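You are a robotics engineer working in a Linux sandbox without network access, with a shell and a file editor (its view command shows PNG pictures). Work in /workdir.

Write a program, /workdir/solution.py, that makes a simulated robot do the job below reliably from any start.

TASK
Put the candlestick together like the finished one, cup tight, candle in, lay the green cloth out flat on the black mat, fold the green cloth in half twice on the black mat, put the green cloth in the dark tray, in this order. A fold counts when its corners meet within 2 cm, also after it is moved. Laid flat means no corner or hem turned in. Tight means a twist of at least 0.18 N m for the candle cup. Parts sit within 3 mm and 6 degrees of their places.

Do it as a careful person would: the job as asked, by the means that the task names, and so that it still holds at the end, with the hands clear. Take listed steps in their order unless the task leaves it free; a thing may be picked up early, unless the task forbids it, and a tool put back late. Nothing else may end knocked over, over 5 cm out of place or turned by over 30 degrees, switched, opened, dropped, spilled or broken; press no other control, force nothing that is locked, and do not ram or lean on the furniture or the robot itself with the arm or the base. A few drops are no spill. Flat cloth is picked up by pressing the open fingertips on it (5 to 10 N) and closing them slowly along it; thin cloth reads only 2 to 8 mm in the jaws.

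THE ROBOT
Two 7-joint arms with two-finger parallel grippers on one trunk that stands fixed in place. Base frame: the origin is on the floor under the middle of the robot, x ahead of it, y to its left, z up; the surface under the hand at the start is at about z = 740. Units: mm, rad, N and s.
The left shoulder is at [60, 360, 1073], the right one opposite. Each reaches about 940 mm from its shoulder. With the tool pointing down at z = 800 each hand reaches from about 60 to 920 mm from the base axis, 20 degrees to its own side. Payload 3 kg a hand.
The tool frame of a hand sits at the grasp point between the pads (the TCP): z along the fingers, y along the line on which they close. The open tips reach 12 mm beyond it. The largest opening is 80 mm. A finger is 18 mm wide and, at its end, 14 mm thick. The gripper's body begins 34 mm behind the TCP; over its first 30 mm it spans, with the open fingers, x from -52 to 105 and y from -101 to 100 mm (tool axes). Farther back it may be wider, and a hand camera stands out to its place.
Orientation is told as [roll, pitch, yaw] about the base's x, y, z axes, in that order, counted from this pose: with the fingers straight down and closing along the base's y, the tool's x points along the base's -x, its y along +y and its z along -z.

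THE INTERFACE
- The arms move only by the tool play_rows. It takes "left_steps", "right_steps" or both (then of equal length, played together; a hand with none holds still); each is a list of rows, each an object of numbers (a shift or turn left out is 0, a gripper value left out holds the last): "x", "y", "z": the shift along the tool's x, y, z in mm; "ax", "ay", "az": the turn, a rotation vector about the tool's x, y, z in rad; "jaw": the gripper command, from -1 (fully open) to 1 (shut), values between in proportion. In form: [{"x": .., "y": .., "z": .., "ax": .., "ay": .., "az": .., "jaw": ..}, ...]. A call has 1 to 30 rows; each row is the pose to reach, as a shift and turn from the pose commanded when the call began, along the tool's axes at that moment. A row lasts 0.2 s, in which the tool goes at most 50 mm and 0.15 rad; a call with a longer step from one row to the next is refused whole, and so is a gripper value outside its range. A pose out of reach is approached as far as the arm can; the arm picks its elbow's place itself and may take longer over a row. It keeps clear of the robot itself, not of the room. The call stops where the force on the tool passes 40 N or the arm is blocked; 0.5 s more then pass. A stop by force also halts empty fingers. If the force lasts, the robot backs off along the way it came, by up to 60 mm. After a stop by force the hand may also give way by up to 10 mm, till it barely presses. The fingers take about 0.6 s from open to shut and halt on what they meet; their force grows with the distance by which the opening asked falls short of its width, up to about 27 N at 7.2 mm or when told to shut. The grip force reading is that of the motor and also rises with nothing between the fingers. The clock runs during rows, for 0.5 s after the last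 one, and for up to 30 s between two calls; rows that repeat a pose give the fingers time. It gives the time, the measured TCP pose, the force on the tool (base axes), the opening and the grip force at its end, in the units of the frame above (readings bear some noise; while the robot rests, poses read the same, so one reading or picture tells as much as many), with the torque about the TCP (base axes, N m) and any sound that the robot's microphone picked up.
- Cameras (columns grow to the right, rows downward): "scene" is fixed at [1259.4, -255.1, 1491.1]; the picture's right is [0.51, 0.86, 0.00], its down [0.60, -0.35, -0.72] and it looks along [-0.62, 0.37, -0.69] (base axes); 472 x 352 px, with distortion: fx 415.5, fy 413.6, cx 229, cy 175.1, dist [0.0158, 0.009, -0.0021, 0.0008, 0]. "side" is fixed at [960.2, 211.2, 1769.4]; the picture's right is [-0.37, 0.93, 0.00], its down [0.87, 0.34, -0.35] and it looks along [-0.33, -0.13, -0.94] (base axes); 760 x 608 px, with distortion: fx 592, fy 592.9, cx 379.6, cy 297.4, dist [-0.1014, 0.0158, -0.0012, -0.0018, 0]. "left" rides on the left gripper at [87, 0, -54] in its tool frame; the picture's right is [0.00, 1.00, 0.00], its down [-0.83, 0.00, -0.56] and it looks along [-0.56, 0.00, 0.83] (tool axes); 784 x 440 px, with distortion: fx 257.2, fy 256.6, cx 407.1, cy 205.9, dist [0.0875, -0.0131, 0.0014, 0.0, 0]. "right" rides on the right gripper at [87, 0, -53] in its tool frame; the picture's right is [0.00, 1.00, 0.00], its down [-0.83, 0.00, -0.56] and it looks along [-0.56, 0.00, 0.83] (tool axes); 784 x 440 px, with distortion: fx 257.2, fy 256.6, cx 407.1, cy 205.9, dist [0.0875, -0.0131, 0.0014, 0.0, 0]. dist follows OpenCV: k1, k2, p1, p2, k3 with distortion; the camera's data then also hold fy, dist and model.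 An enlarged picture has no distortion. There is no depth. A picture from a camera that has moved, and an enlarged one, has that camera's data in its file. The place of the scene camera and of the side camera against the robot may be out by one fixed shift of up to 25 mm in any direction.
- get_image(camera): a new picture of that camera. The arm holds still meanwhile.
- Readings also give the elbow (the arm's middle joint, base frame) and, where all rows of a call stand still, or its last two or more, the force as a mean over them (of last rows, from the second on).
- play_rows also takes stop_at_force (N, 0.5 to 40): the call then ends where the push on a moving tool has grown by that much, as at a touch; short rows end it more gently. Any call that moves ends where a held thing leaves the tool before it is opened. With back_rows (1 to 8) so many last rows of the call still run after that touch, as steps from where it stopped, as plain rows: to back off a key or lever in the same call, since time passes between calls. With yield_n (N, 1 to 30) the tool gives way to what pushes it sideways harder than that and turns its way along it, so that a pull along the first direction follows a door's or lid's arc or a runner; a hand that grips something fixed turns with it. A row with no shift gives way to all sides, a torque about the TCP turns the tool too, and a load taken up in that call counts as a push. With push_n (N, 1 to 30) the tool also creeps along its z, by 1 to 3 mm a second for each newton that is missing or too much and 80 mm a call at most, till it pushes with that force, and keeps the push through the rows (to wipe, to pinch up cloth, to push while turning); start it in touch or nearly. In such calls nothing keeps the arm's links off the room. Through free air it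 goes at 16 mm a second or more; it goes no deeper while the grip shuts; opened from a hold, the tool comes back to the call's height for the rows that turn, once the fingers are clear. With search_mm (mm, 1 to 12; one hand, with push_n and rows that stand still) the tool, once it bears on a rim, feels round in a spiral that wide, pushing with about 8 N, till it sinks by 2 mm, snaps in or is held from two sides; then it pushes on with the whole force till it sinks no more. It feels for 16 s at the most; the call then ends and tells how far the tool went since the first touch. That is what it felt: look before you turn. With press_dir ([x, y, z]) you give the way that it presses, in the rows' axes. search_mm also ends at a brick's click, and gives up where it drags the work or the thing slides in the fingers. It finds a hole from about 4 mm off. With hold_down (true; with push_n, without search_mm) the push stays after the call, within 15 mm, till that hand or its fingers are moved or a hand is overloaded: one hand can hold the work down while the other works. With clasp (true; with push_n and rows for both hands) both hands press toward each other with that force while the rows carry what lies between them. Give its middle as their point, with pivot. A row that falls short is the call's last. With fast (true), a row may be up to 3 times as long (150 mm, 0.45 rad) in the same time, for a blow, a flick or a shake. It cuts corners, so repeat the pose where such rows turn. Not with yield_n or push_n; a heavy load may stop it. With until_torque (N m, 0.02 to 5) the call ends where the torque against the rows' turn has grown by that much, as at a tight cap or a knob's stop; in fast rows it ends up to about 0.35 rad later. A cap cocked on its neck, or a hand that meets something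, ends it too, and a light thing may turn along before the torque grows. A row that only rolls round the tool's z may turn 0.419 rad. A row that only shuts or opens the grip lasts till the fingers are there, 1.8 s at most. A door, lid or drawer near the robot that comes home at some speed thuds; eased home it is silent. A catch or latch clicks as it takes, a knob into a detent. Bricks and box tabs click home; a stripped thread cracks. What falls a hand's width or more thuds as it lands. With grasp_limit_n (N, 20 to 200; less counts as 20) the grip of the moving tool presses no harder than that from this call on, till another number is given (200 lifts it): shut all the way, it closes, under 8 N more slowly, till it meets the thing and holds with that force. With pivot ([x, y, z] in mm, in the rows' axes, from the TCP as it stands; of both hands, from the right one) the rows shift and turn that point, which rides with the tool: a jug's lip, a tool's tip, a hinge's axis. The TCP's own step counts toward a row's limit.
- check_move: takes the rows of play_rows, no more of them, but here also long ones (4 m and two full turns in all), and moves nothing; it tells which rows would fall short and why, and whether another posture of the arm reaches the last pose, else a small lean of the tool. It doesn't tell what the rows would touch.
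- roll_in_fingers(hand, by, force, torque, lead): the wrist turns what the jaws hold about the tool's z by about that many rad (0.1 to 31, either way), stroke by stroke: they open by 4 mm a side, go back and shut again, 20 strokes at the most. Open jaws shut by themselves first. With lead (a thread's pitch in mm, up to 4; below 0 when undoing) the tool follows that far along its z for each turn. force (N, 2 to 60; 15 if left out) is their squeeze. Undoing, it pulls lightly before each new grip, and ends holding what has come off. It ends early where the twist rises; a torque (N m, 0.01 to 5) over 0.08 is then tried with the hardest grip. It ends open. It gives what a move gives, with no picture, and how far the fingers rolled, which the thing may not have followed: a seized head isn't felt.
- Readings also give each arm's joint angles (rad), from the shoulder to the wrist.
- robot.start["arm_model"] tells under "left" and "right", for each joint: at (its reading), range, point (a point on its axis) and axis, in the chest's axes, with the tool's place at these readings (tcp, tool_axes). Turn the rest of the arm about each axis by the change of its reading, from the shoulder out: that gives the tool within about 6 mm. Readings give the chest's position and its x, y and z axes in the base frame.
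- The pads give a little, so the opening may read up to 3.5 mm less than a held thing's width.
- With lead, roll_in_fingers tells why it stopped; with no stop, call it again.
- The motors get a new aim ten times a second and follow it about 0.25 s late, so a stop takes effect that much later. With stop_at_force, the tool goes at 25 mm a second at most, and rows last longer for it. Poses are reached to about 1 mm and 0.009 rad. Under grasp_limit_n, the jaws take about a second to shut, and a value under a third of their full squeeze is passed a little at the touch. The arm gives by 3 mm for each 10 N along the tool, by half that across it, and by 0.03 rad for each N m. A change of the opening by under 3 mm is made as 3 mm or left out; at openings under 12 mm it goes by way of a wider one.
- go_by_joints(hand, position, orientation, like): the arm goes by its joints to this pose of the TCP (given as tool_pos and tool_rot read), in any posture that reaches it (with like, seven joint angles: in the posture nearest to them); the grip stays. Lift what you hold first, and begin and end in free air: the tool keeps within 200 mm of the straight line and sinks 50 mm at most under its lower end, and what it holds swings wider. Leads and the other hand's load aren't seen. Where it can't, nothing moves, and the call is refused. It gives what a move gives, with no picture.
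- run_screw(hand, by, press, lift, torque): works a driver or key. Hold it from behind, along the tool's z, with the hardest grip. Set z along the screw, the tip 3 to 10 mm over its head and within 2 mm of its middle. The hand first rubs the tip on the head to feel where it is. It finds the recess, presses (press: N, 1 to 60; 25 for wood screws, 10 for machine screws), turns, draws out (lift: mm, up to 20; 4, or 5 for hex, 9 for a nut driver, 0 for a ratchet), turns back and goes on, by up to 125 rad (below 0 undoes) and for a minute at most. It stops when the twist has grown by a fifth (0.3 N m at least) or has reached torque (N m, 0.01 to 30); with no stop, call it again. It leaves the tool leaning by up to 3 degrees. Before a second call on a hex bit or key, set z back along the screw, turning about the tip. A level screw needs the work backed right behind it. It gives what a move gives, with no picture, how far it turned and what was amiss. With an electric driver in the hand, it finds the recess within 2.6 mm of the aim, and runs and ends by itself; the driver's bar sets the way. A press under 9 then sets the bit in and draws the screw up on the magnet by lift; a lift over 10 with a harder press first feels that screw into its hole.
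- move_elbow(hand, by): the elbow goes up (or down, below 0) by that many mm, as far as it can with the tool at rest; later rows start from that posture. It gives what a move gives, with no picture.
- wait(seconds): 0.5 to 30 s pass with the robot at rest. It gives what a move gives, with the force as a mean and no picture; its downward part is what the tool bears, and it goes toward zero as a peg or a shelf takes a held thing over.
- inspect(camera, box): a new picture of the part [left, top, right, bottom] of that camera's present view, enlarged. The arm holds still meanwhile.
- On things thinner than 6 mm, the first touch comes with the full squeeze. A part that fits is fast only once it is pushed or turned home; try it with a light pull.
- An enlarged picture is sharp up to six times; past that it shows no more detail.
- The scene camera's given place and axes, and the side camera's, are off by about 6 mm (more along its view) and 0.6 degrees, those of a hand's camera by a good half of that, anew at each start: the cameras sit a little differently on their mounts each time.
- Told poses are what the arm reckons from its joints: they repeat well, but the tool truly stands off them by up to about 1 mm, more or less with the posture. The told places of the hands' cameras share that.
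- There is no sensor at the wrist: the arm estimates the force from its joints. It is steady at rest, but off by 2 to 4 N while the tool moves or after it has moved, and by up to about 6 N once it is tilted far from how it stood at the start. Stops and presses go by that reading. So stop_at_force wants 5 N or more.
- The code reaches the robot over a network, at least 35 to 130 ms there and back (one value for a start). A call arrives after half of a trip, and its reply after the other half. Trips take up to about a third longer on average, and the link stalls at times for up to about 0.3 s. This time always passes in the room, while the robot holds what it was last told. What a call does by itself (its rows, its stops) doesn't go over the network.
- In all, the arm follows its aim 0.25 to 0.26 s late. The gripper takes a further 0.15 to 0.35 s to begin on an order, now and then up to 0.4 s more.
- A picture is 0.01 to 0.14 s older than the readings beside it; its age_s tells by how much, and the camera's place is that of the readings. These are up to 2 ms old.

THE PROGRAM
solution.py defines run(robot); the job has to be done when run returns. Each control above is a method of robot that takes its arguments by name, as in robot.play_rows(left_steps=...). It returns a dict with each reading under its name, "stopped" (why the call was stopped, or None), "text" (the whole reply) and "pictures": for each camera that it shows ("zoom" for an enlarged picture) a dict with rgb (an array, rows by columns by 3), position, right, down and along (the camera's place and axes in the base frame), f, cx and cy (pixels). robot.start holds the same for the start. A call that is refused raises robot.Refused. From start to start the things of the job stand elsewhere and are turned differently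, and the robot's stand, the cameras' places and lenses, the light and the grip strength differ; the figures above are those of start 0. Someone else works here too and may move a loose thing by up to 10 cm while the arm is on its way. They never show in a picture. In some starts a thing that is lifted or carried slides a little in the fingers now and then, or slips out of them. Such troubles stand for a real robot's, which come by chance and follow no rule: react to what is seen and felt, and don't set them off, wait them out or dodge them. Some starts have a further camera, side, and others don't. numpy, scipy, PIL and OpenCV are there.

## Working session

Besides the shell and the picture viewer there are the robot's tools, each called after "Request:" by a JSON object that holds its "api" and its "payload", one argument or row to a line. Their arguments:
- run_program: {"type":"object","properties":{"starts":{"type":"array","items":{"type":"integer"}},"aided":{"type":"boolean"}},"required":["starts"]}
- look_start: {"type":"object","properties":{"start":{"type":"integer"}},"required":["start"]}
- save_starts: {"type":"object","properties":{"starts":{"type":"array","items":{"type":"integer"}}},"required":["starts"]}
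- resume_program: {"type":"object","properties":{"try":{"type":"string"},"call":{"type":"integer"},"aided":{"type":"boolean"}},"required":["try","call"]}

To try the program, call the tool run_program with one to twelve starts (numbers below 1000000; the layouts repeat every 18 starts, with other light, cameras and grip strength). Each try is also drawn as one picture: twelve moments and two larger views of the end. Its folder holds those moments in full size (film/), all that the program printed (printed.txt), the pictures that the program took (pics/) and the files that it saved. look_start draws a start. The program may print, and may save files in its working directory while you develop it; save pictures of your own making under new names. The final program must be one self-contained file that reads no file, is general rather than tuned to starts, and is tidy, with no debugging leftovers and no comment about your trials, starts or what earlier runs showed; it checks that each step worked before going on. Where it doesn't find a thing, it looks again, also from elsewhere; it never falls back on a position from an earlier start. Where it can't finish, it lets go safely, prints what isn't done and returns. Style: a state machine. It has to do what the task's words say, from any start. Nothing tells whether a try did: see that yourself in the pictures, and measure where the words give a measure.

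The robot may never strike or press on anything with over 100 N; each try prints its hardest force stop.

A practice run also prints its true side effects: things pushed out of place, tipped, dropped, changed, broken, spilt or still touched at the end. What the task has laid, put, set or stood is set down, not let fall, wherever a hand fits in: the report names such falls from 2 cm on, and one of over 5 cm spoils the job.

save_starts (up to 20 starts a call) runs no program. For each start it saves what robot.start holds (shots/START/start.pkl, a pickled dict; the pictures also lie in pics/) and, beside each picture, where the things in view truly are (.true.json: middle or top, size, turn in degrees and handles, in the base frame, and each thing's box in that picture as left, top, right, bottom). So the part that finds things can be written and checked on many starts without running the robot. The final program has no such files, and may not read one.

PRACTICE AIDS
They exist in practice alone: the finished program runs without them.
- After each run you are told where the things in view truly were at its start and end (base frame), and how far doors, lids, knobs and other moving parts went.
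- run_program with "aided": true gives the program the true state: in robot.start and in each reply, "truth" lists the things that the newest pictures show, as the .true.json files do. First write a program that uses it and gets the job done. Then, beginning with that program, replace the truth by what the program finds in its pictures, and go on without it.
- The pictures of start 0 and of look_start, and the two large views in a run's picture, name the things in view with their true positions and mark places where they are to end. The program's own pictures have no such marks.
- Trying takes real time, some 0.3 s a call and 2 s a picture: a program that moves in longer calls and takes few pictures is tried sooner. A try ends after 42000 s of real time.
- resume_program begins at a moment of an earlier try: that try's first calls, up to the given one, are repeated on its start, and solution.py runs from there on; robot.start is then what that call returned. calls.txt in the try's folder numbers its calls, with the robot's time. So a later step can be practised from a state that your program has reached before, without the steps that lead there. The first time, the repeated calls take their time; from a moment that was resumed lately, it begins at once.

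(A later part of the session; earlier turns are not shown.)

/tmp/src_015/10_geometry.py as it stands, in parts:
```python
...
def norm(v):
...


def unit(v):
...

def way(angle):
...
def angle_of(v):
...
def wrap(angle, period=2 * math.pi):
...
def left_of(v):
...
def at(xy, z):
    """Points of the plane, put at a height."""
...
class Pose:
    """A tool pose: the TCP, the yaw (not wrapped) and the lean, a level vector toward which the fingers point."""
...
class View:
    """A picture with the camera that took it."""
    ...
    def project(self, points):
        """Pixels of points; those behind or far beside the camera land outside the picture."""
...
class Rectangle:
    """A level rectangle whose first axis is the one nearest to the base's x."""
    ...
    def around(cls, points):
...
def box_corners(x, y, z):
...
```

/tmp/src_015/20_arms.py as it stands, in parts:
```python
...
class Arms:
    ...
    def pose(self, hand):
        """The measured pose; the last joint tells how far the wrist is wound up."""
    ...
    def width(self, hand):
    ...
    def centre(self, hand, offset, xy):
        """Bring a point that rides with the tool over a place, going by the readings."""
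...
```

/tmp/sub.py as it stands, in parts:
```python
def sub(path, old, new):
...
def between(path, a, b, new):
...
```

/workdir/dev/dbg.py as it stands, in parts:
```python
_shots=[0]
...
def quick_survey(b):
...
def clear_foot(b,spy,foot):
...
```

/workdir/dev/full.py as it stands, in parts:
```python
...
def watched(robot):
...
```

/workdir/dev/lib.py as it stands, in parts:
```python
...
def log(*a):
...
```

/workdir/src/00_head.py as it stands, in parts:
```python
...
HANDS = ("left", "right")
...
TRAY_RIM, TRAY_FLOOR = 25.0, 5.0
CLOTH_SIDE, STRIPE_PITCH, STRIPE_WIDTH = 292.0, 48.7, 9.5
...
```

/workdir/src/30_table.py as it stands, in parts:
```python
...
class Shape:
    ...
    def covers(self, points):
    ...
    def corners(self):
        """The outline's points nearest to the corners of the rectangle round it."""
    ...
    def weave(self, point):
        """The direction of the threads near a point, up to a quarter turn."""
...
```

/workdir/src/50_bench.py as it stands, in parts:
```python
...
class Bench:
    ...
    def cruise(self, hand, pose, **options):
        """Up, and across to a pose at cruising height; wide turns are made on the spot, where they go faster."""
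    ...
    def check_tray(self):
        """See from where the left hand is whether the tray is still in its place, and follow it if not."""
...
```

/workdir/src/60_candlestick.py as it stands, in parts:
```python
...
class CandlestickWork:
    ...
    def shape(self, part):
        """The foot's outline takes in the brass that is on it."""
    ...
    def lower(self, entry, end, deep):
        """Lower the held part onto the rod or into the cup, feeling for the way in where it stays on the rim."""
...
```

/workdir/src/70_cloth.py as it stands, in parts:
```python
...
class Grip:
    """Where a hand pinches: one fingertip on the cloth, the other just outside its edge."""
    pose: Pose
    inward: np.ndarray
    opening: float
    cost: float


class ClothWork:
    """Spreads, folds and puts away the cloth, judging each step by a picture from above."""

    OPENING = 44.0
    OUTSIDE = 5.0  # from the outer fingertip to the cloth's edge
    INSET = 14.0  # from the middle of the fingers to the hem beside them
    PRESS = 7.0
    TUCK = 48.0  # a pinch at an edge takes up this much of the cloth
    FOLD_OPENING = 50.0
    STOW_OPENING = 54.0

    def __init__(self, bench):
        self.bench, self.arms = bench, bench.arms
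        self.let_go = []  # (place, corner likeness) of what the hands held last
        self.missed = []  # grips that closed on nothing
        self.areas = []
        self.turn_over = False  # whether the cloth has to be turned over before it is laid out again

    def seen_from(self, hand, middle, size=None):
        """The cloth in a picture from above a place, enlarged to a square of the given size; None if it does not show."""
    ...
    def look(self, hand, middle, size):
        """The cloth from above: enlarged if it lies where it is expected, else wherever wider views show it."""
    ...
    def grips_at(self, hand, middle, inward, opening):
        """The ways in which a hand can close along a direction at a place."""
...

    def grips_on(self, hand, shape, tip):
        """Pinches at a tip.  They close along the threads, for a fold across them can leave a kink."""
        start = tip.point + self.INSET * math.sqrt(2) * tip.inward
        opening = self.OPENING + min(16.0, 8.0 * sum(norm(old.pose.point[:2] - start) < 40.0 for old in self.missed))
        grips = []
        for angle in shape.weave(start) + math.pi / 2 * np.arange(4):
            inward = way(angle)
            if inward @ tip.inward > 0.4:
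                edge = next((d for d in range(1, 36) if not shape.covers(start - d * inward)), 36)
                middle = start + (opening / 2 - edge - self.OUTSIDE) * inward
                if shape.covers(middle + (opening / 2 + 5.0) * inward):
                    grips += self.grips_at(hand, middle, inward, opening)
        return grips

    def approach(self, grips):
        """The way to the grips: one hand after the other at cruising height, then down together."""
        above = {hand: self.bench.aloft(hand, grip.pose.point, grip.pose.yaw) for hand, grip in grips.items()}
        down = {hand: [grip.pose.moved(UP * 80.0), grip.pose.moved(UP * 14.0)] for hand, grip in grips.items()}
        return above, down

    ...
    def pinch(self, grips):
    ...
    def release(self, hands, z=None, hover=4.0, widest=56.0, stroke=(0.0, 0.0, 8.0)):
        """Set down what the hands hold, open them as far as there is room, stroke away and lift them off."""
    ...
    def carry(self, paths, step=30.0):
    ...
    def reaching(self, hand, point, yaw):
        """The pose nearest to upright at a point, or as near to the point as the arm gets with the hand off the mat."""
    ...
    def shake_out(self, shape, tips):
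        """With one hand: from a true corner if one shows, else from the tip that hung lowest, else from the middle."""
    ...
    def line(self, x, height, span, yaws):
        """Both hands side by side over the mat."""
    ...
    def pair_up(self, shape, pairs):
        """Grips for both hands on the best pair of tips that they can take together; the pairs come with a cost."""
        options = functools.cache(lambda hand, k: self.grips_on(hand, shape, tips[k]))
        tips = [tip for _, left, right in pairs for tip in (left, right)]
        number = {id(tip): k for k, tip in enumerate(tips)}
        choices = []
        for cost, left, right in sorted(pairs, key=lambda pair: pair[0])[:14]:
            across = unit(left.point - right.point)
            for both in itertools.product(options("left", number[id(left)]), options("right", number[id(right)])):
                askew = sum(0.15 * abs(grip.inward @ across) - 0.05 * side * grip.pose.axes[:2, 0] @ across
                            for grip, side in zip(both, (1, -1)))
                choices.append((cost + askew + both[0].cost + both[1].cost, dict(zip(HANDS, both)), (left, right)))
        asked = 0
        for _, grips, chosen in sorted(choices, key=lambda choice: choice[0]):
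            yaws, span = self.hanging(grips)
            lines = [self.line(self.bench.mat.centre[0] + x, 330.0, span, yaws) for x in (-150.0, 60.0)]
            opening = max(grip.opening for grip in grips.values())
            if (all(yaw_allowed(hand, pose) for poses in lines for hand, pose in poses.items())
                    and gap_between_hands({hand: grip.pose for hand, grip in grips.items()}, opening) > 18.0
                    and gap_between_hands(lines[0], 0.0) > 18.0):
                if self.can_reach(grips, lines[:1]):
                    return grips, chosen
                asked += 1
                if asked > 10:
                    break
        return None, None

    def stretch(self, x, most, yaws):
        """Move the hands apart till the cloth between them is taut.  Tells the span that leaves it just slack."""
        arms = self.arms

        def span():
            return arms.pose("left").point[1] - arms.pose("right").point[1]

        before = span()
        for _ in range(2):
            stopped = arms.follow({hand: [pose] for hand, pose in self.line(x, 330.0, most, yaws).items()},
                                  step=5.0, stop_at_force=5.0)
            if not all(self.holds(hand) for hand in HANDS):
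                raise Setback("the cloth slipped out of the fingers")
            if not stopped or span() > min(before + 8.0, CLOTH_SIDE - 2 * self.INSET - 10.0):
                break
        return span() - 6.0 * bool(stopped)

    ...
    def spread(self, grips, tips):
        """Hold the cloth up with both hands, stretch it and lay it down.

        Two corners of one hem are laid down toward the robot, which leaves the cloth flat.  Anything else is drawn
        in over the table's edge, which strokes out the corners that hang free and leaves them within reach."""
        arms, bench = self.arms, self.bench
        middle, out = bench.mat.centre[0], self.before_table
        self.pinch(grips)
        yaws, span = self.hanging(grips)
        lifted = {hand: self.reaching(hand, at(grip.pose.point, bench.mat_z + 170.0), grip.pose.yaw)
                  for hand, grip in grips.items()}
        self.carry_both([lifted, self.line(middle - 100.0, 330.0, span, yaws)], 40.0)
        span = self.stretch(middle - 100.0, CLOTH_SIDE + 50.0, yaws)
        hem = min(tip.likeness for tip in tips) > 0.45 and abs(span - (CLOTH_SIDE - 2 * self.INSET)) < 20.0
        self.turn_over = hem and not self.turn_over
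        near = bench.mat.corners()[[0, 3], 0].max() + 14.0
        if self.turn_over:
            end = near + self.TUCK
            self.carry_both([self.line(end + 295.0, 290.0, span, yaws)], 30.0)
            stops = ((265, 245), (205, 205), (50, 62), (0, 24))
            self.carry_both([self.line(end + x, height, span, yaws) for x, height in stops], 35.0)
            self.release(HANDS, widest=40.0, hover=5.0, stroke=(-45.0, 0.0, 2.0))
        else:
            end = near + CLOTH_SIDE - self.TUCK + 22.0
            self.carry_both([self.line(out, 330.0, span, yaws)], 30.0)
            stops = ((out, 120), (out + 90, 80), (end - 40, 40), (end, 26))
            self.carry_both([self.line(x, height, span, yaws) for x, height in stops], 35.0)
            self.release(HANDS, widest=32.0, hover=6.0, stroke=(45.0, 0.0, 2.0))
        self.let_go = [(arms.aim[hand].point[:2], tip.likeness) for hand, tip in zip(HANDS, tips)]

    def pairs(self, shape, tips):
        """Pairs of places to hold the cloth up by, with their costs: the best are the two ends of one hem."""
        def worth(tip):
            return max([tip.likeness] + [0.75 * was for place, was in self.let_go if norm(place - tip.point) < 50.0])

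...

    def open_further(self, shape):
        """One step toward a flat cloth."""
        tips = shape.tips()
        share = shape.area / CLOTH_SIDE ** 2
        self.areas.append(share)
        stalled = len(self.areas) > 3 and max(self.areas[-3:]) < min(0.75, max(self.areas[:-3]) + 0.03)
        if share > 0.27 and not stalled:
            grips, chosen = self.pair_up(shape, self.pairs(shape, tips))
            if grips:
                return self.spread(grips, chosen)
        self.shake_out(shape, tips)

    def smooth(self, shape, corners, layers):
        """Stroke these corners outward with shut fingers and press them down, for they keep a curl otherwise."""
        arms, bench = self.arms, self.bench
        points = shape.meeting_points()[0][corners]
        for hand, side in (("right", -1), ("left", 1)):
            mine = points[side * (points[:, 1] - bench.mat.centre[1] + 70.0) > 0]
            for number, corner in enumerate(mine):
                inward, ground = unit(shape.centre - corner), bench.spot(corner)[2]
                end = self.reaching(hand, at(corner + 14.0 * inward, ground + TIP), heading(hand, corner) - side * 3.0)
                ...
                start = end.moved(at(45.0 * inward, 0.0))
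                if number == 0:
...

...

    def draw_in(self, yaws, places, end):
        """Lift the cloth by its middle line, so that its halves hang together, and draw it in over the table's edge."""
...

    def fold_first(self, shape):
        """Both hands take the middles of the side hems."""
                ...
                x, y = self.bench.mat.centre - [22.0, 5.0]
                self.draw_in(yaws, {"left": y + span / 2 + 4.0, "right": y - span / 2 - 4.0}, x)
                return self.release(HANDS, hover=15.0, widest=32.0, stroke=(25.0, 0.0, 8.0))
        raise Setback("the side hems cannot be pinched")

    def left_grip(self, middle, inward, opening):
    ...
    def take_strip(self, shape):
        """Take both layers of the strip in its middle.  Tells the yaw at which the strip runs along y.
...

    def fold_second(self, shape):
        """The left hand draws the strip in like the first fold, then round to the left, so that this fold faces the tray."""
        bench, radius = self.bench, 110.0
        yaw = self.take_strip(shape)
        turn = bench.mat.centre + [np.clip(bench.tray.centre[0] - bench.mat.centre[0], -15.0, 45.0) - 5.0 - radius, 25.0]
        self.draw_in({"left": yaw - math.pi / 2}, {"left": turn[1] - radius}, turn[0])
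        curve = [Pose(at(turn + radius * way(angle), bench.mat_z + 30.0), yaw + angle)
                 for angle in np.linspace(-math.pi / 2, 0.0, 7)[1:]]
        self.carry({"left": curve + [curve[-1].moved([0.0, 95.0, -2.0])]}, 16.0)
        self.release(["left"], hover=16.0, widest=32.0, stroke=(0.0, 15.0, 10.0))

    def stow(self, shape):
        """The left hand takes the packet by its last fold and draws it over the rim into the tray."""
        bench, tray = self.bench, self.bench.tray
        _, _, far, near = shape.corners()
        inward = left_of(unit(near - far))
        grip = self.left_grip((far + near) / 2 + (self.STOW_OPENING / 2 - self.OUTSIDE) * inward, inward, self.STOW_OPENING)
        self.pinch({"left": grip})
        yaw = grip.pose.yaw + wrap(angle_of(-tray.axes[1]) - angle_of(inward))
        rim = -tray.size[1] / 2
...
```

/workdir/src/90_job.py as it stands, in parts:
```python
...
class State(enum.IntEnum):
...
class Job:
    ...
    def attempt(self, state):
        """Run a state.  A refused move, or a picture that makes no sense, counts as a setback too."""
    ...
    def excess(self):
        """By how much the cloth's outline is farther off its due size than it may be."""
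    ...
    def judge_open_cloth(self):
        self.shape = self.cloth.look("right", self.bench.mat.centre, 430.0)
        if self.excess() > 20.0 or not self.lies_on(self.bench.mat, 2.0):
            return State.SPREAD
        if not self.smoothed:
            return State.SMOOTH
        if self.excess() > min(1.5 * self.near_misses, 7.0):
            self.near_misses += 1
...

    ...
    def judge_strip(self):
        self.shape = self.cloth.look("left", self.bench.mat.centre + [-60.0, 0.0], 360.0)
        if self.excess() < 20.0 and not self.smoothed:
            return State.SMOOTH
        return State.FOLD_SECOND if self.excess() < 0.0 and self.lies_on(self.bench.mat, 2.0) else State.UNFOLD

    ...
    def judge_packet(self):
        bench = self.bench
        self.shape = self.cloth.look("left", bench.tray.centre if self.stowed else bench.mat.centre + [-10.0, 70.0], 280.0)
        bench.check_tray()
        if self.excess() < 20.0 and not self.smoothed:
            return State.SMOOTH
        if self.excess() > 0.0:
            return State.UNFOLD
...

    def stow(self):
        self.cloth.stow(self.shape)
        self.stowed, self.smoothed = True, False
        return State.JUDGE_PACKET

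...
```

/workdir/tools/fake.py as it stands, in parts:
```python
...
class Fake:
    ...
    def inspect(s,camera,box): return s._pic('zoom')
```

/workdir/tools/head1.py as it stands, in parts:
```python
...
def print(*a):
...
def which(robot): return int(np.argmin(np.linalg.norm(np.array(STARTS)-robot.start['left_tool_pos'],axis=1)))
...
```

```bash
cd /workdir; cp -r src /tmp/src_021
cat > /tmp/e.py <<'EOF'
exec(open('/workdir/tools/sub.py').read())
P='/workdir/src/70_cloth.py'
sub(P,"""    opening: float
    cost: float
""","""    opening: float
    cost: float
    inset: float = 0.0  # along the hem, from the tip that it stands for
""")
sub(P,"""    INSET = 14.0  # from the middle of the fingers to the hem beside them
""","""    INSET = 14.0  # from the middle of the fingers to the edge beside them
    CORNER_INSET = 38.0  # the same at the cloth's own corners, which keep a curl if they are pinched
""")
between(P,"    def grips_on(self, hand, shape, tip):","    def approach(self, grips):",'''    def grips_on(self, hand, shape, tip):
        """Pinches at a tip.  They close along the threads, for a fold across them can leave a kink."""
        near = tip.point + self.INSET * math.sqrt(2) * tip.inward
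        opening = self.OPENING + min(16.0, 8.0 * sum(norm(old.pose.point[:2] - near) < 50.0 for old in self.missed))
        inset = self.CORNER_INSET if tip.likeness > 0.45 else self.INSET
        grips = []
        for angle in shape.weave(near) + math.pi / 2 * np.arange(4):
            inward = way(angle)
            if inward @ tip.inward > 0.4:
                start = near + (inset - self.INSET) * left_of(inward) * math.copysign(1.0, left_of(inward) @ tip.inward)
                edge = next((d for d in range(1, 36) if not shape.covers(start - d * inward)), 36)
                middle = start + (opening / 2 - edge - self.OUTSIDE) * inward
                if shape.covers(middle + (opening / 2 + 5.0) * inward):
                    grips += [dataclasses.replace(grip, inset=inset) for grip in self.grips_at(hand, middle, inward, opening)]
        return grips

''')
sub(P,"askew = sum(0.15 * abs(grip.inward @ across) - 0.05","askew = sum(0.01 * grip.inset * abs(grip.inward @ across) - 0.05")
sub(P,"    def stretch(self, x, most, yaws):","    def stretch(self, x, due, yaws):")
sub(P,"self.line(x, 330.0, most, yaws).items()},","self.line(x, 330.0, due + 78.0, yaws).items()},")
sub(P,"min(before + 8.0, CLOTH_SIDE - 2 * self.INSET - 10.0)","min(before + 8.0, due - 10.0)")
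sub(P,"""        span = self.stretch(middle - 100.0, CLOTH_SIDE + 50.0, yaws)
        hem = min(tip.likeness for tip in tips) > 0.45 and abs(span - (CLOTH_SIDE - 2 * self.INSET)) < 20.0
""","""        due = CLOTH_SIDE - sum(grip.inset for grip in grips.values())
        span = self.stretch(middle - 100.0, due, yaws)
        hem = min(tip.likeness for tip in tips) > 0.45 and abs(span - due) < 20.0
""")
sub(P,"norm(place - tip.point) < 50.0])","norm(place - tip.point) < 70.0])")
between(P,"    def open_further(self, shape):","    def smooth(",'''    def open_further(self, shape):
        """One step toward a flat cloth.  A folded side hem would stay folded between two hands."""
        tips = shape.tips()
        share = shape.area / CLOTH_SIDE ** 2
        self.areas.append(share)
        stalled = len(self.areas) > 3 and max(self.areas[-3:]) < min(0.92, max(self.areas[:-3]) + 0.03)
        frame = Rectangle.around(shape.outline)
        side_folded = 0.7 < share < 0.92 and frame.size[1] < CLOTH_SIDE - 20.0 and shape.area > 0.92 * frame.size.prod()
        if share > 0.27 and not stalled and not side_folded:
            grips, chosen = self.pair_up(shape, self.pairs(shape, tips))
            if grips:
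                return self.spread(grips, chosen)
        self.shake_out(shape, tips)

''')
between(P,"    def draw_in(self, yaws, places, end):","    def fold_first(",'''    def draw_in(self, yaws, places, stops):
        """Lift the cloth so that it hangs free, and draw it straight in over the table's edge, by (x, height) stops.

        A curve would drag the lowest layer aside."""
        bench, aim, out = self.bench, self.arms.aim, self.before_table
        self.carry({hand: [self.reaching(hand, at(aim[hand].point, bench.mat_z + 185.0), aim[hand].yaw)] for hand in yaws}, 25.0)
        for leg, step in ((((out, 185),), 30.0), (((out, 75), *stops), 20.0)):
            self.carry({hand: [self.reaching(hand, (x, places[hand], bench.mat_z + height), yaws[hand])
                               for x, height in leg] for hand in yaws}, step)

    def lay_on_mat(self, yaws, places, end):
        self.draw_in(yaws, places, ((self.before_table + 90.0, 55), (end, 30)))
        self.release(list(yaws), hover=15.0, widest=32.0, stroke=(self.STROKE, 0.0, 8.0))

''')
sub(P,"""                self.draw_in(yaws, {"left": y + span / 2 + 4.0, "right": y - span / 2 - 4.0}, x)
                return self.release(HANDS, hover=15.0, widest=32.0, stroke=(25.0, 0.0, 8.0))
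""","""                return self.lay_on_mat(yaws, {"left": y + span / 2 + 4.0, "right": y - span / 2 - 4.0}, x)
""")
sub(P,"    STOW_OPENING = 54.0\n","    STOW_OPENING = 54.0\n    STROKE = 0.0\n")
s=open(P).read(); s=s[:s.index("    def fold_second(self, shape):")]+'''    def fold_second(self, shape):
        """The left hand takes the middle of the strip and draws it in like the first fold."""
        yaw = self.take_strip(shape)
        x, y = self.bench.mat.centre
        self.lay_on_mat({"left": yaw - math.pi / 2}, {"left": y}, x)

    def stow(self, shape):
        """The left hand takes the packet by its last fold and draws it in over the tray's near rim."""
        bench, tray = self.bench, self.bench.tray
        _, right, left, _ = shape.corners()
        inward = left_of(unit(left - right))
        grip = self.left_grip((left + right) / 2 + (self.STOW_OPENING / 2 - self.OUTSIDE) * inward, inward, self.STOW_OPENING)
        self.pinch({"left": grip})
        yaw = grip.pose.yaw + wrap(math.pi - angle_of(inward))
        rim = tray.centre[0] - tray.size[0] / 2
        end = rim + 40.0 + CLOTH_SIDE / 2 - self.TUCK
        self.draw_in({"left": yaw}, {"left": tray.centre[1]}, ((rim - 25.0, 62), (rim + 45.0, 62), (end - 20.0, 45), (end, 34)))
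        self.release(["left"], z=bench.table_z + TRAY_FLOOR, hover=16.0, widest=24.0, stroke=(self.STROKE, 0.0, 10.0))
'''
open(P,'w').write(s)
P='/workdir/src/90_job.py'
sub(P,"""        if not self.smoothed:
            return State.SMOOTH
        if self.excess() > min""","""        if self.excess() > -3.0 and not self.smoothed:
            return State.SMOOTH
        if self.excess() > min""")
sub(P,"""        if self.excess() < 20.0 and not self.smoothed:
            return State.SMOOTH
        return State.FOLD_SECOND""","""        return State.FOLD_SECOND""")
sub(P,"""        if self.excess() < 20.0 and not self.smoothed:
            return State.SMOOTH
        if self.excess() > 0.0:""","""        if self.excess() > 0.0:""")
sub(P,"bench.mat.centre + [-10.0, 70.0], 280.0)","bench.mat.centre - [45.0, 0.0], 280.0)")
sub(P,"        bench.check_tray()\n        if self.excess","        if self.excess")
sub(P,"""    def stow(self):
        self.cloth.stow""","""    def stow(self):
        self.bench.check_tray()
        self.cloth.stow""")
EOF
python /tmp/e.py; cat tools/sub.py; cat dev/cloth3.py | head -50; cat tools/dry_job.py
```

```text
def sub(path, old, new):
    s=open(path).read(); assert s.count(old)==1, (path, s.count(old), old[:70])
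    open(path,'w').write(s.replace(old,new))
def between(path, a, b, new):
    s=open(path).read(); i=s.index(a); j=s.index(b,i) if b else len(s)
    open(path,'w').write(s[:i]+new+s[j:])
def true_D(spy):
    c=np.array(spy.truth['green cloth']['own_corners']); return max(norm(a-b) for a,b in itertools.combinations(c,2))
def run(robot):
    k=which(robot); spy=Spy(robot); b=Bench(spy); watch_cloth(spy); w=ClothWork(b)
    try:
        quick_survey(b); b.cruise('right',Pose((700,b.mat.centre[1]-260,1060),0.3)); b.arms.look('right')
        clear_foot(b,spy,np.array(spy.truth['candlestick foot']['centre'][:2]))
        stage=0; cycle=0; trips=0; n=0
        while _time.time()-_T0<BUDGET+500*(stage>0):
            try:
                if stage==0:
                    s=w.look(); n+=1
                    if w.lies_flat(s) or (n>7 and s.area>0.95*CLOTH_SIDE**2):
                        v=(k+cycle)%4; cycle+=1; trips=0; n=0
                        w.SIDEWAYS=v<3; w.PIN=v==1; w.REGRIP=v==2; w.SECOND_OPENING=[50.,55.][(k//4+cycle)%2]
                        log('V',['drag','pin','regrip','edge'][v],w.SECOND_OPENING)
                        w.fold_first(s); stage=1
                    else: w.open_further(s)
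                elif stage==1:
                    s=w.look('left',b.mat.centre+[-60,0],360.); r=Rectangle.around(s.outline)
                    if r.size[0]>185 or r.size[1]>325: stage=0; continue
                    w.fold_second(s); stage=2
                elif stage==2:
                    s=w.look('left',b.mat.centre+[-30,50],300.)
                    if true_D(spy)>45: stage=0; continue
                    w.stow(s); stage=3
                else:
                    s=w.look('left',b.tray.centre,260.); trips+=1
                    if true_D(spy)<32 and trips<3:
                        w.SIDEWAYS=True; w.REGRIP=False; w.PIN=(k+trips)%2==0; log('V','again pin' if w.PIN else 'again drag'); w.fetch(s); stage=2
                    else:
                        w.let_go=[]; w.areas=[]; w.shake_out(s,s.tips()); stage=0
            except Setback as e:
                log('SETBACK',e); w.label='setback'; w.put_down()
                if stage==3 or 'nothing' not in str(e): stage=0
                w.REGRIP=False
    except Exception:
        log(_tb.format_exc()); print(_tb.format_exc()[-200:])
BUDGET=4200
# whole job on the stand-in; the cloth is a drawn rectangle that jumps from step to step
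exec(open('/workdir/tools/fake3.py').read())
for d in 'lib dbg stick1 full'.split(): exec(open(f'/workdir/dev/{d}.py').read())
import time
class Fake4(Fake3):
    clothy=False; V=0
    def put(s,x,y,a,b,t=0.03): s.rect=Rectangle(np.array([x,y+s.dy],float),np.array([a,b],float),t)
    def play_rows(s,**k):
        if not s.clothy: r=super().play_rows(**k)
        else:
            s.held=2.5; r=Fake.play_rows(s,**k); b=s.job.bench
            for h in HANDS:
                if h+'_steps' in k:
                    P=s.P[h]; w=r[h+'_width']; z=hand_points(P,w)[:,2].min()-742; room=b.room_for(h,P,w)
                    if s.V or z<-1 or room<4: print('  ',h[0],P.point.round(),round(P.yaw,2),P.lean,'w',round(w),'low',round(z),'room',round(room))
        r['clock']=round(s.t,1); return r
    def render(s,h,box=None):
        c=super().render(h,box); v=View(c,h); im=c['rgb']; yy,xx=np.mgrid[:440,:784]; G=v.on_plane(np.c_[xx.ravel(),yy.ravel()],746.).reshape(440,784,3)
        m=s.rect.outside(G)<0; im[m]=(60,150,100); im[m&((s.rect.local(G)[...,0]+s.rect.size[0]/2)%48.7<9.5)]=(215,215,210); return c
for k in map(int,sys.argv[2:]):
    if os.path.exists('log.txt'): os.remove('log.txt')
    rng=np.random.default_rng(k); drops={} if k<18 else {p:rng.choice(p.falls) for p in rng.choice(np.array(PARTS[1:],object),2,replace=False)}
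    r=Fake4(k%18,drops=drops,seed=k); r.V=int(sys.argv[1])>1; r.put(760,120,120,140,0.5); t=time.process_time()
    spy,job=watched(r); r.job=job; w=job.cloth; w.stretch=lambda *a:262.; seq=iter([(750,90,190,200,.3),(745,80,292,292)]*9); bad=[1]
    def after(name,then):
        f=getattr(w,name)
        def g(*a): r.clothy=True; print('CLOTH',name,round(r.t)); f(*a); then()
        setattr(w,name,g)
    after('open_further',lambda: r.put(*next(seq))); after('fold_first',lambda: r.put(686,85,150,296)); after('smooth',lambda:0)
    after('fold_second',lambda: r.put(750,165,152,152)); after('stow',lambda: r.put(755,392,*((170,175) if bad and bad.pop() else (152,152))))
    sh=w.shake_out; w.shake_out=lambda s,tips:(sh(s,tips),tips or r.put(760,120,150,170,0.5))
    if int(sys.argv[1]):
        job.survey(); job.steps_done=1; r.clothy=True; r.at={p:b+[0,-900,0] for p,b in r.at.items()}; job.bench.standing={'foot':[(np.array([610,-390+r.dy]),46,26),(np.array([610,-390+r.dy]),27,246)]}
        job.survey=lambda:State.JUDGE_OPEN_CLOTH
    job.run(); os.rename('log.txt',f'log{k}.txt')
    print(k,job.steps_done,'sim',round(r.t),'calls',r.n,'cpu',round(time.process_time()-t),'site',r.at[FOOT][:2],[round(b[2]-740) for b in r.at.values()],{a:round(b) for a,b in r.worst.items() if b<12},flush=True)
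```

```bash
cd /workdir; cat > dev/cloth4.py <<'EOF'
import json
_cams={}; _n=[0]
def peek(spy,b,label,point,size=260.,cam='scene'):
    lens=View(spy.start['pictures'][cam],cam); px=lens.project(np.array(point,float)+size/2*box_corners((-1,1),(-1,1),(-.7,.7)))
    lo,hi=px.min(0),px.max(0); sz=lens.size*np.clip(np.max((hi-lo)/lens.size),1/6,.95); c=np.clip((lo+hi-sz)/2,0,lens.size-sz)
    im=np.ascontiguousarray(spy.inspect(camera=cam,box=[int(v) for v in np.r_[c,c+sz]])['pictures']['zoom']['rgb'][:,:,::-1])
    _n[0]+=1; cv2.putText(im,label,(4,45),0,0.8,(0,255,255),2); cv2.imwrite(f'snap_{_n[0]:03d}.png',im)
    log('PEEK',json.dumps(dict(n=_n[0],label=label,shot=_shots[0],hands={h:[*b.arms.pose(h).point.round(1),b.arms.width(h)] for h in HANDS},corners=spy.truth.get('green cloth',{}).get('own_corners'))))
def cloth_job(robot,vary,budget,peek_in=('fold_first','fold_second','stow')):
    k=which(robot); spy,job=watched(robot); b=job.bench; w=job.cloth; attempt=job.attempt; now=['']; passes=[0]
    def survey():
        quick_survey(b); b.cruise('right',Pose((700,b.mat.centre[1]-260,1060),0.3)); b.arms.look('right')
        clear_foot(b,spy,np.array(spy.truth['candlestick foot']['centre'][:2])); job.steps_done=1
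        return State.JUDGE_OPEN_CLOTH
    job.survey=survey; b.check_tray=lambda:None
    for n in ('carry','close_on'):
        def g(*a,f=getattr(w,n),n=n,**kw):
            r=f(*a,**kw)
            if now[0] in peek_in:
                p=np.mean([b.arms.aim[h].point for h in a[0]],0); low=p[2]<830
                peek(spy,b,now[0][-3:]+' '+n,p-([40,0,20] if low else [0,0,70]),260.+60*(len(a[0])>1))
            return r
        setattr(w,n,g)
    def again(state):
        now[0]=state.name.lower()
        if state in(State.SURVEY,State.UNFOLD): log('V',json.dumps(vary(job,k,passes[0]))); passes[0]+=1
        new=attempt(state); rt=_time.time()-_T0
        if new is State.END and job.steps_done==4:
            log('JOB DONE',spy.clock); job.near_misses=0; new=State.UNFOLD
        if new is State.SPREAD and rt>budget or new is State.UNFOLD and rt>budget-900: return State.END
        return new
    job.attempt=again; job.let_go=lambda:None; job.steps_done=1
    try: job.run()
    except Exception: log(_tb.format_exc()); print(_tb.format_exc()[-300:])
def vary(job,k,n):
    w=job.cloth; w.CORNER_INSET=[14.,38.,50.][k%3]; w.STROKE=[0.,25.][(k//3+n)%2]; job.SLACK=(14.,22.,30.)
    return dict(inset=w.CORNER_INSET,stroke=w.STROKE)
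def run(robot): cloth_job(robot,vary,4600)
EOF
python tools/build.py lib dbg stick1 full cloth4; mkdir -p /tmp/w; cd /tmp/w; sed -i 's/r.put(750,165,152,152)/r.put(715,90,152,152)/' /workdir/tools/dry_job.py; timeout 400 python /workdir/tools/dry_job.py 2 0 | tail -120 | cut -c1-120 | awk 'NR%1==0' | tail -100
```

```text
2596 lines
   l [ 530.  400. 1058.] -1.07 [0. 0.] w 56 low 304 room 30
   r [ 686.   90. 1054.] 3.14 [0.4 0. ] w 80 low 297 room 30
CLOTH open_further 249
   r [ 692.    8. 1058.] 1.88 [ 0. -0.] w 44 low 304 room 30
   l [ 808.  173. 1058.] -1.27 [0. 0.] w 44 low 304 room 30
   l [808. 173. 766.] -1.27 [0. 0.] w 44 low 12 room 30
   r [692.   8. 766.] 1.88 [ 0. -0.] w 44 low 12 room 30
   l [808. 173. 757.] -1.27 [0. 0.] w 44 low 3 room 30
   r [692.   8. 757.] 1.88 [ 0. -0.] w 44 low 3 room 30
   l [808. 173. 757.] -1.27 [0. 0.] w 2 low 3 room 30
   r [692.   8. 757.] 1.88 [ 0. -0.] w 2 low 3 room 30
   l [808. 173. 757.] -1.27 [0. 0.] w 2 low 3 room 30
   r [692.   8. 757.] 1.88 [ 0. -0.] w 2 low 3 room 30
   l [808. 173. 782.] -1.27 [0. 0.] w 2 low 28 room 30
   r [692.   8. 782.] 1.88 [ 0. -0.] w 2 low 28 room 30
   l [ 660.  175. 1070.] -0.66 [0. 0.] w 2 low 316 room 30
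   r [ 660.  -19. 1070.] 2.49 [0. 0.] w 2 low 316 room 30
   l [ 501.  209. 1070.] -0.66 [0. 0.] w 2 low 316 room 30
   r [ 501.  -53. 1070.] 2.49 [0. 0.] w 2 low 316 room 30
   l [861. 209. 766.] -0.66 [ 0.1 -0. ] w 2 low 10 room 30
   r [861. -53. 766.] 2.49 [0.4 0.2] w 2 low 5 room 30
   l [861. 209. 761.] -0.66 [ 0.1 -0. ] w 2 low 5 room 25
   r [861. -53. 770.] 2.49 [0.4 0.2] w 2 low 9 room 30
   l [861. 209. 761.] -0.66 [ 0.1 -0. ] w 32 low 4 room 25
   r [861. -53. 770.] 2.49 [0.4 0.2] w 32 low 4 room 30
   l [906. 209. 817.] -0.66 [ 0.4 -0.1] w 32 low 54 room 30
   r [890. -53. 840.] 2.49 [0.7 0.3] w 32 low 57 room 30
   l [ 906.  209. 1058.] -0.66 [ 0.4 -0.1] w 32 low 295 room 30
   r [ 890.  -53. 1058.] 2.49 [0.7 0.3] w 32 low 275 room 30
   l [ 530.  400. 1058.] -0.66 [ 0. -0.] w 32 low 304 room 30
   r [ 686.   90. 1054.] 3.14 [0.4 0. ] w 80 low 297 room 30
CLOTH fold_first 280
   r [ 749.  -51. 1058.] 1.6 [0. 0.] w 50 low 304 room 30
   l [ 741.  211. 1058.] -1.54 [ 0. -0.] w 50 low 304 room 30
   l [741. 211. 766.] -1.54 [ 0. -0.] w 50 low 12 room 30
   r [749. -51. 766.] 1.6 [0. 0.] w 50 low 12 room 30
   l [741. 211. 757.] -1.54 [ 0. -0.] w 50 low 3 room 30
   r [749. -51. 757.] 1.6 [0. 0.] w 50 low 3 room 30
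   l [741. 211. 757.] -1.54 [ 0. -0.] w 2 low 3 room 30
   r [749. -51. 757.] 1.6 [0. 0.] w 2 low 3 room 30
   l [741. 211. 757.] -1.54 [ 0. -0.] w 2 low 3 room 30
   r [749. -51. 757.] 1.6 [0. 0.] w 2 low 3 room 30
   l [741. 211. 782.] -1.54 [0. 0.] w 2 low 28 room 30
   r [749. -51. 782.] 1.6 [0. 0.] w 2 low 28 room 30
   l [741. 211. 925.] -1.54 [0. 0.] w 2 low 171 room 30
   r [749. -51. 925.] 1.6 [0. 0.] w 2 low 171 room 30
   l [501. 216. 925.] -1.57 [0. 0.] w 2 low 171 room 30
   r [501. -46. 925.] 1.57 [0. 0.] w 2 low 171 room 30
   l [738. 216. 770.] -1.57 [0. 0.] w 2 low 16 room 30
   r [738. -46. 770.] 1.57 [0. 0.] w 2 low 16 room 30
   l [738. 216. 767.] -1.57 [0. 0.] w 2 low 13 room 30
   r [738. -46. 767.] 1.57 [0. 0.] w 2 low 13 room 30
   l [738. 216. 767.] -1.57 [0. 0.] w 32 low 13 room 30
   r [738. -46. 767.] 1.57 [0. 0.] w 32 low 13 room 30
   l [738. 216. 825.] -1.57 [0. 0.] w 32 low 71 room 30
   r [738. -46. 825.] 1.57 [0. 0.] w 32 low 71 room 30
   l [ 738.  216. 1058.] -1.57 [0. 0.] w 32 low 304 room 30
   r [ 738.  -46. 1058.] 1.57 [0. 0.] w 32 low 304 room 30
   r [ 530. -300. 1058.] 1.57 [0. 0.] w 32 low 304 room 30
   l [ 626.   90. 1054.] -3.14 [ 0.4 -0. ] w 80 low 297 room 30
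CLOTH fold_second 310
   l [ 626.   90. 1054.] -0.27 [ 0.4 -0. ] w 50 low 293 room 30
   l [ 744.   87. 1058.] 0.03 [0. 0.] w 50 low 304 room 30
   l [744.  87. 766.] 0.03 [0. 0.] w 50 low 12 room 30
   l [744.  87. 757.] 0.03 [0. 0.] w 50 low 3 room 30
   l [744.  87. 757.] 0.03 [0. 0.] w 2 low 3 room 30
   l [744.  87. 757.] 0.03 [0. 0.] w 2 low 3 room 30
   l [744.  87. 782.] 0.03 [0. 0.] w 2 low 28 room 30
   l [744.  87. 758.] 0.03 [0. 0.] w 2 low 4 room 30
   l [744.  87. 758.] 0.03 [0. 0.] w 44 low 4 room 30
   l [687.  85. 768.] 0.03 [0. 0.] w 44 low 14 room 30
   l [687.  85. 757.] 0.03 [0. 0.] w 44 low 3 room 30
   l [687.  85. 757.] 0.03 [0. 0.] w 2 low 3 room 30
   l [687.  85. 757.] 0.03 [0. 0.] w 2 low 3 room 30
   l [687.  85. 782.] 0.03 [0. 0.] w 2 low 28 room 30
   l [687.  85. 925.] 0.03 [0. 0.] w 2 low 171 room 30
   l [501.  90. 925.] -1.57 [0. 0.] w 2 low 171 room 30
   l [760.  90. 770.] -1.57 [0. 0.] w 2 low 16 room 30
   l [760.  90. 767.] -1.57 [0. 0.] w 2 low 13 room 30
   l [760.  90. 767.] -1.57 [0. 0.] w 32 low 13 room 30
   l [760.  90. 825.] -1.57 [0. 0.] w 32 low 71 room 30
   l [ 760.   90. 1058.] -1.57 [0. 0.] w 32 low 304 room 30
   l [ 641.   90. 1054.] -3.14 [0.4 0. ] w 80 low 297 room 30
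CLOTH stow 346
   l [ 768.   91. 1058.] -1.54 [ 0. -0.] w 54 low 304 room 30
   l [768.  91. 766.] -1.54 [ 0. -0.] w 54 low 12 room 30
   l [768.  91. 757.] -1.54 [ 0. -0.] w 54 low 3 room 30
   l [768.  91. 757.] -1.54 [ 0. -0.] w 2 low 3 room 30
   l [768.  91. 757.] -1.54 [ 0. -0.] w 2 low 3 room 30
   l [768.  91. 782.] -1.54 [ 0. -0.] w 2 low 28 room 30
   l [768.  91. 925.] -1.54 [0. 0.] w 2 low 171 room 30
   l [501. 396. 925.] -1.57 [0. 0.] w 2 low 171 room 30
   l [780. 396. 774.] -1.57 [0. 0.] w 2 low 20 room 30
   l [780. 396. 771.] -1.57 [0. 0.] w 2 low 17 room 30
   l [780. 396. 771.] -1.57 [0. 0.] w 24 low 17 room 30
   l [780. 396. 831.] -1.57 [0. 0.] w 24 low 77 room 30
   l [ 780.  396. 1058.] -1.57 [0. 0.] w 24 low 304 room 30
   l [ 682.  396. 1054.] -3.14 [ 0.4 -0. ] w 80 low 297 room 30
   l [ 530.  400. 1058.] -3.14 [0. 0.] w 80 low 304 room 30
0 4 sim 375 calls 200 cpu 35 site [  786. -1071.] [0, 0, 0, 0, 0, 0, 0] {}
```

```bash
cd /workdir; ls; wc -l src/*.py solution.py; cat dev/cloth4.py
```

```text
dev
pics
runs
shots
solution.py
src
start0
tools
view
    42 src/00_head.py
   290 src/10_geometry.py
   189 src/20_arms.py
   291 src/30_table.py
   201 src/40_parts.py
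   216 src/50_bench.py
   499 src/60_candlestick.py
   446 src/70_cloth.py
   213 src/90_job.py
  2595 solution.py
  4982 total
import json
_cams={}; _n=[0]
def peek(spy,b,label,point,size=260.,cam='scene'):
    lens=View(spy.start['pictures'][cam],cam); px=lens.project(np.array(point,float)+size/2*box_corners((-1,1),(-1,1),(-.7,.7)))
    lo,hi=px.min(0),px.max(0); sz=lens.size*np.clip(np.max((hi-lo)/lens.size),1/6,.95); c=np.clip((lo+hi-sz)/2,0,lens.size-sz)
    im=np.ascontiguousarray(spy.inspect(camera=cam,box=[int(v) for v in np.r_[c,c+sz]])['pictures']['zoom']['rgb'][:,:,::-1])
    _n[0]+=1; cv2.putText(im,label,(4,45),0,0.8,(0,255,255),2); cv2.imwrite(f'snap_{_n[0]:03d}.png',im)
    log('PEEK',json.dumps(dict(n=_n[0],label=label,shot=_shots[0],hands={h:[*b.arms.pose(h).point.round(1),b.arms.width(h)] for h in HANDS},corners=spy.truth.get('green cloth',{}).get('own_corners'))))
def cloth_job(robot,vary,budget,peek_in=('fold_first','fold_second','stow')):
    k=which(robot); spy,job=watched(robot); b=job.bench; w=job.cloth; attempt=job.attempt; now=['']; passes=[0]
    def survey():
        quick_survey(b); b.cruise('right',Pose((700,b.mat.centre[1]-260,1060),0.3)); b.arms.look('right')
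        clear_foot(b,spy,np.array(spy.truth['candlestick foot']['centre'][:2])); job.steps_done=1
        return State.JUDGE_OPEN_CLOTH
    job.survey=survey; b.check_tray=lambda:None
    for n in ('carry','close_on'):
        def g(*a,f=getattr(w,n),n=n,**kw):
            r=f(*a,**kw)
            if now[0] in peek_in:
                p=np.mean([b.arms.aim[h].point for h in a[0]],0); low=p[2]<830
                peek(spy,b,now[0][-3:]+' '+n,p-([40,0,20] if low else [0,0,70]),260.+60*(len(a[0])>1))
            return r
        setattr(w,n,g)
    def again(state):
        now[0]=state.name.lower()
        if state in(State.SURVEY,State.UNFOLD): log('V',json.dumps(vary(job,k,passes[0]))); passes[0]+=1
        new=attempt(state); rt=_time.time()-_T0
        if new is State.END and job.steps_done==4:
            log('JOB DONE',spy.clock); job.near_misses=0; new=State.UNFOLD
        if new is State.SPREAD and rt>budget or new is State.UNFOLD and rt>budget-900: return State.END
        return new
    job.attempt=again; job.let_go=lambda:None; job.steps_done=1
    try: job.run()
    except Exception: log(_tb.format_exc()); print(_tb.format_exc()[-300:])
def vary(job,k,n):
    w=job.cloth; w.CORNER_INSET=[14.,38.,50.][k%3]; w.STROKE=[0.,25.][(k//3+n)%2]; job.SLACK=(14.,22.,30.)
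    return dict(inset=w.CORNER_INSET,stroke=w.STROKE)
def run(robot): cloth_job(robot,vary,4600)
```

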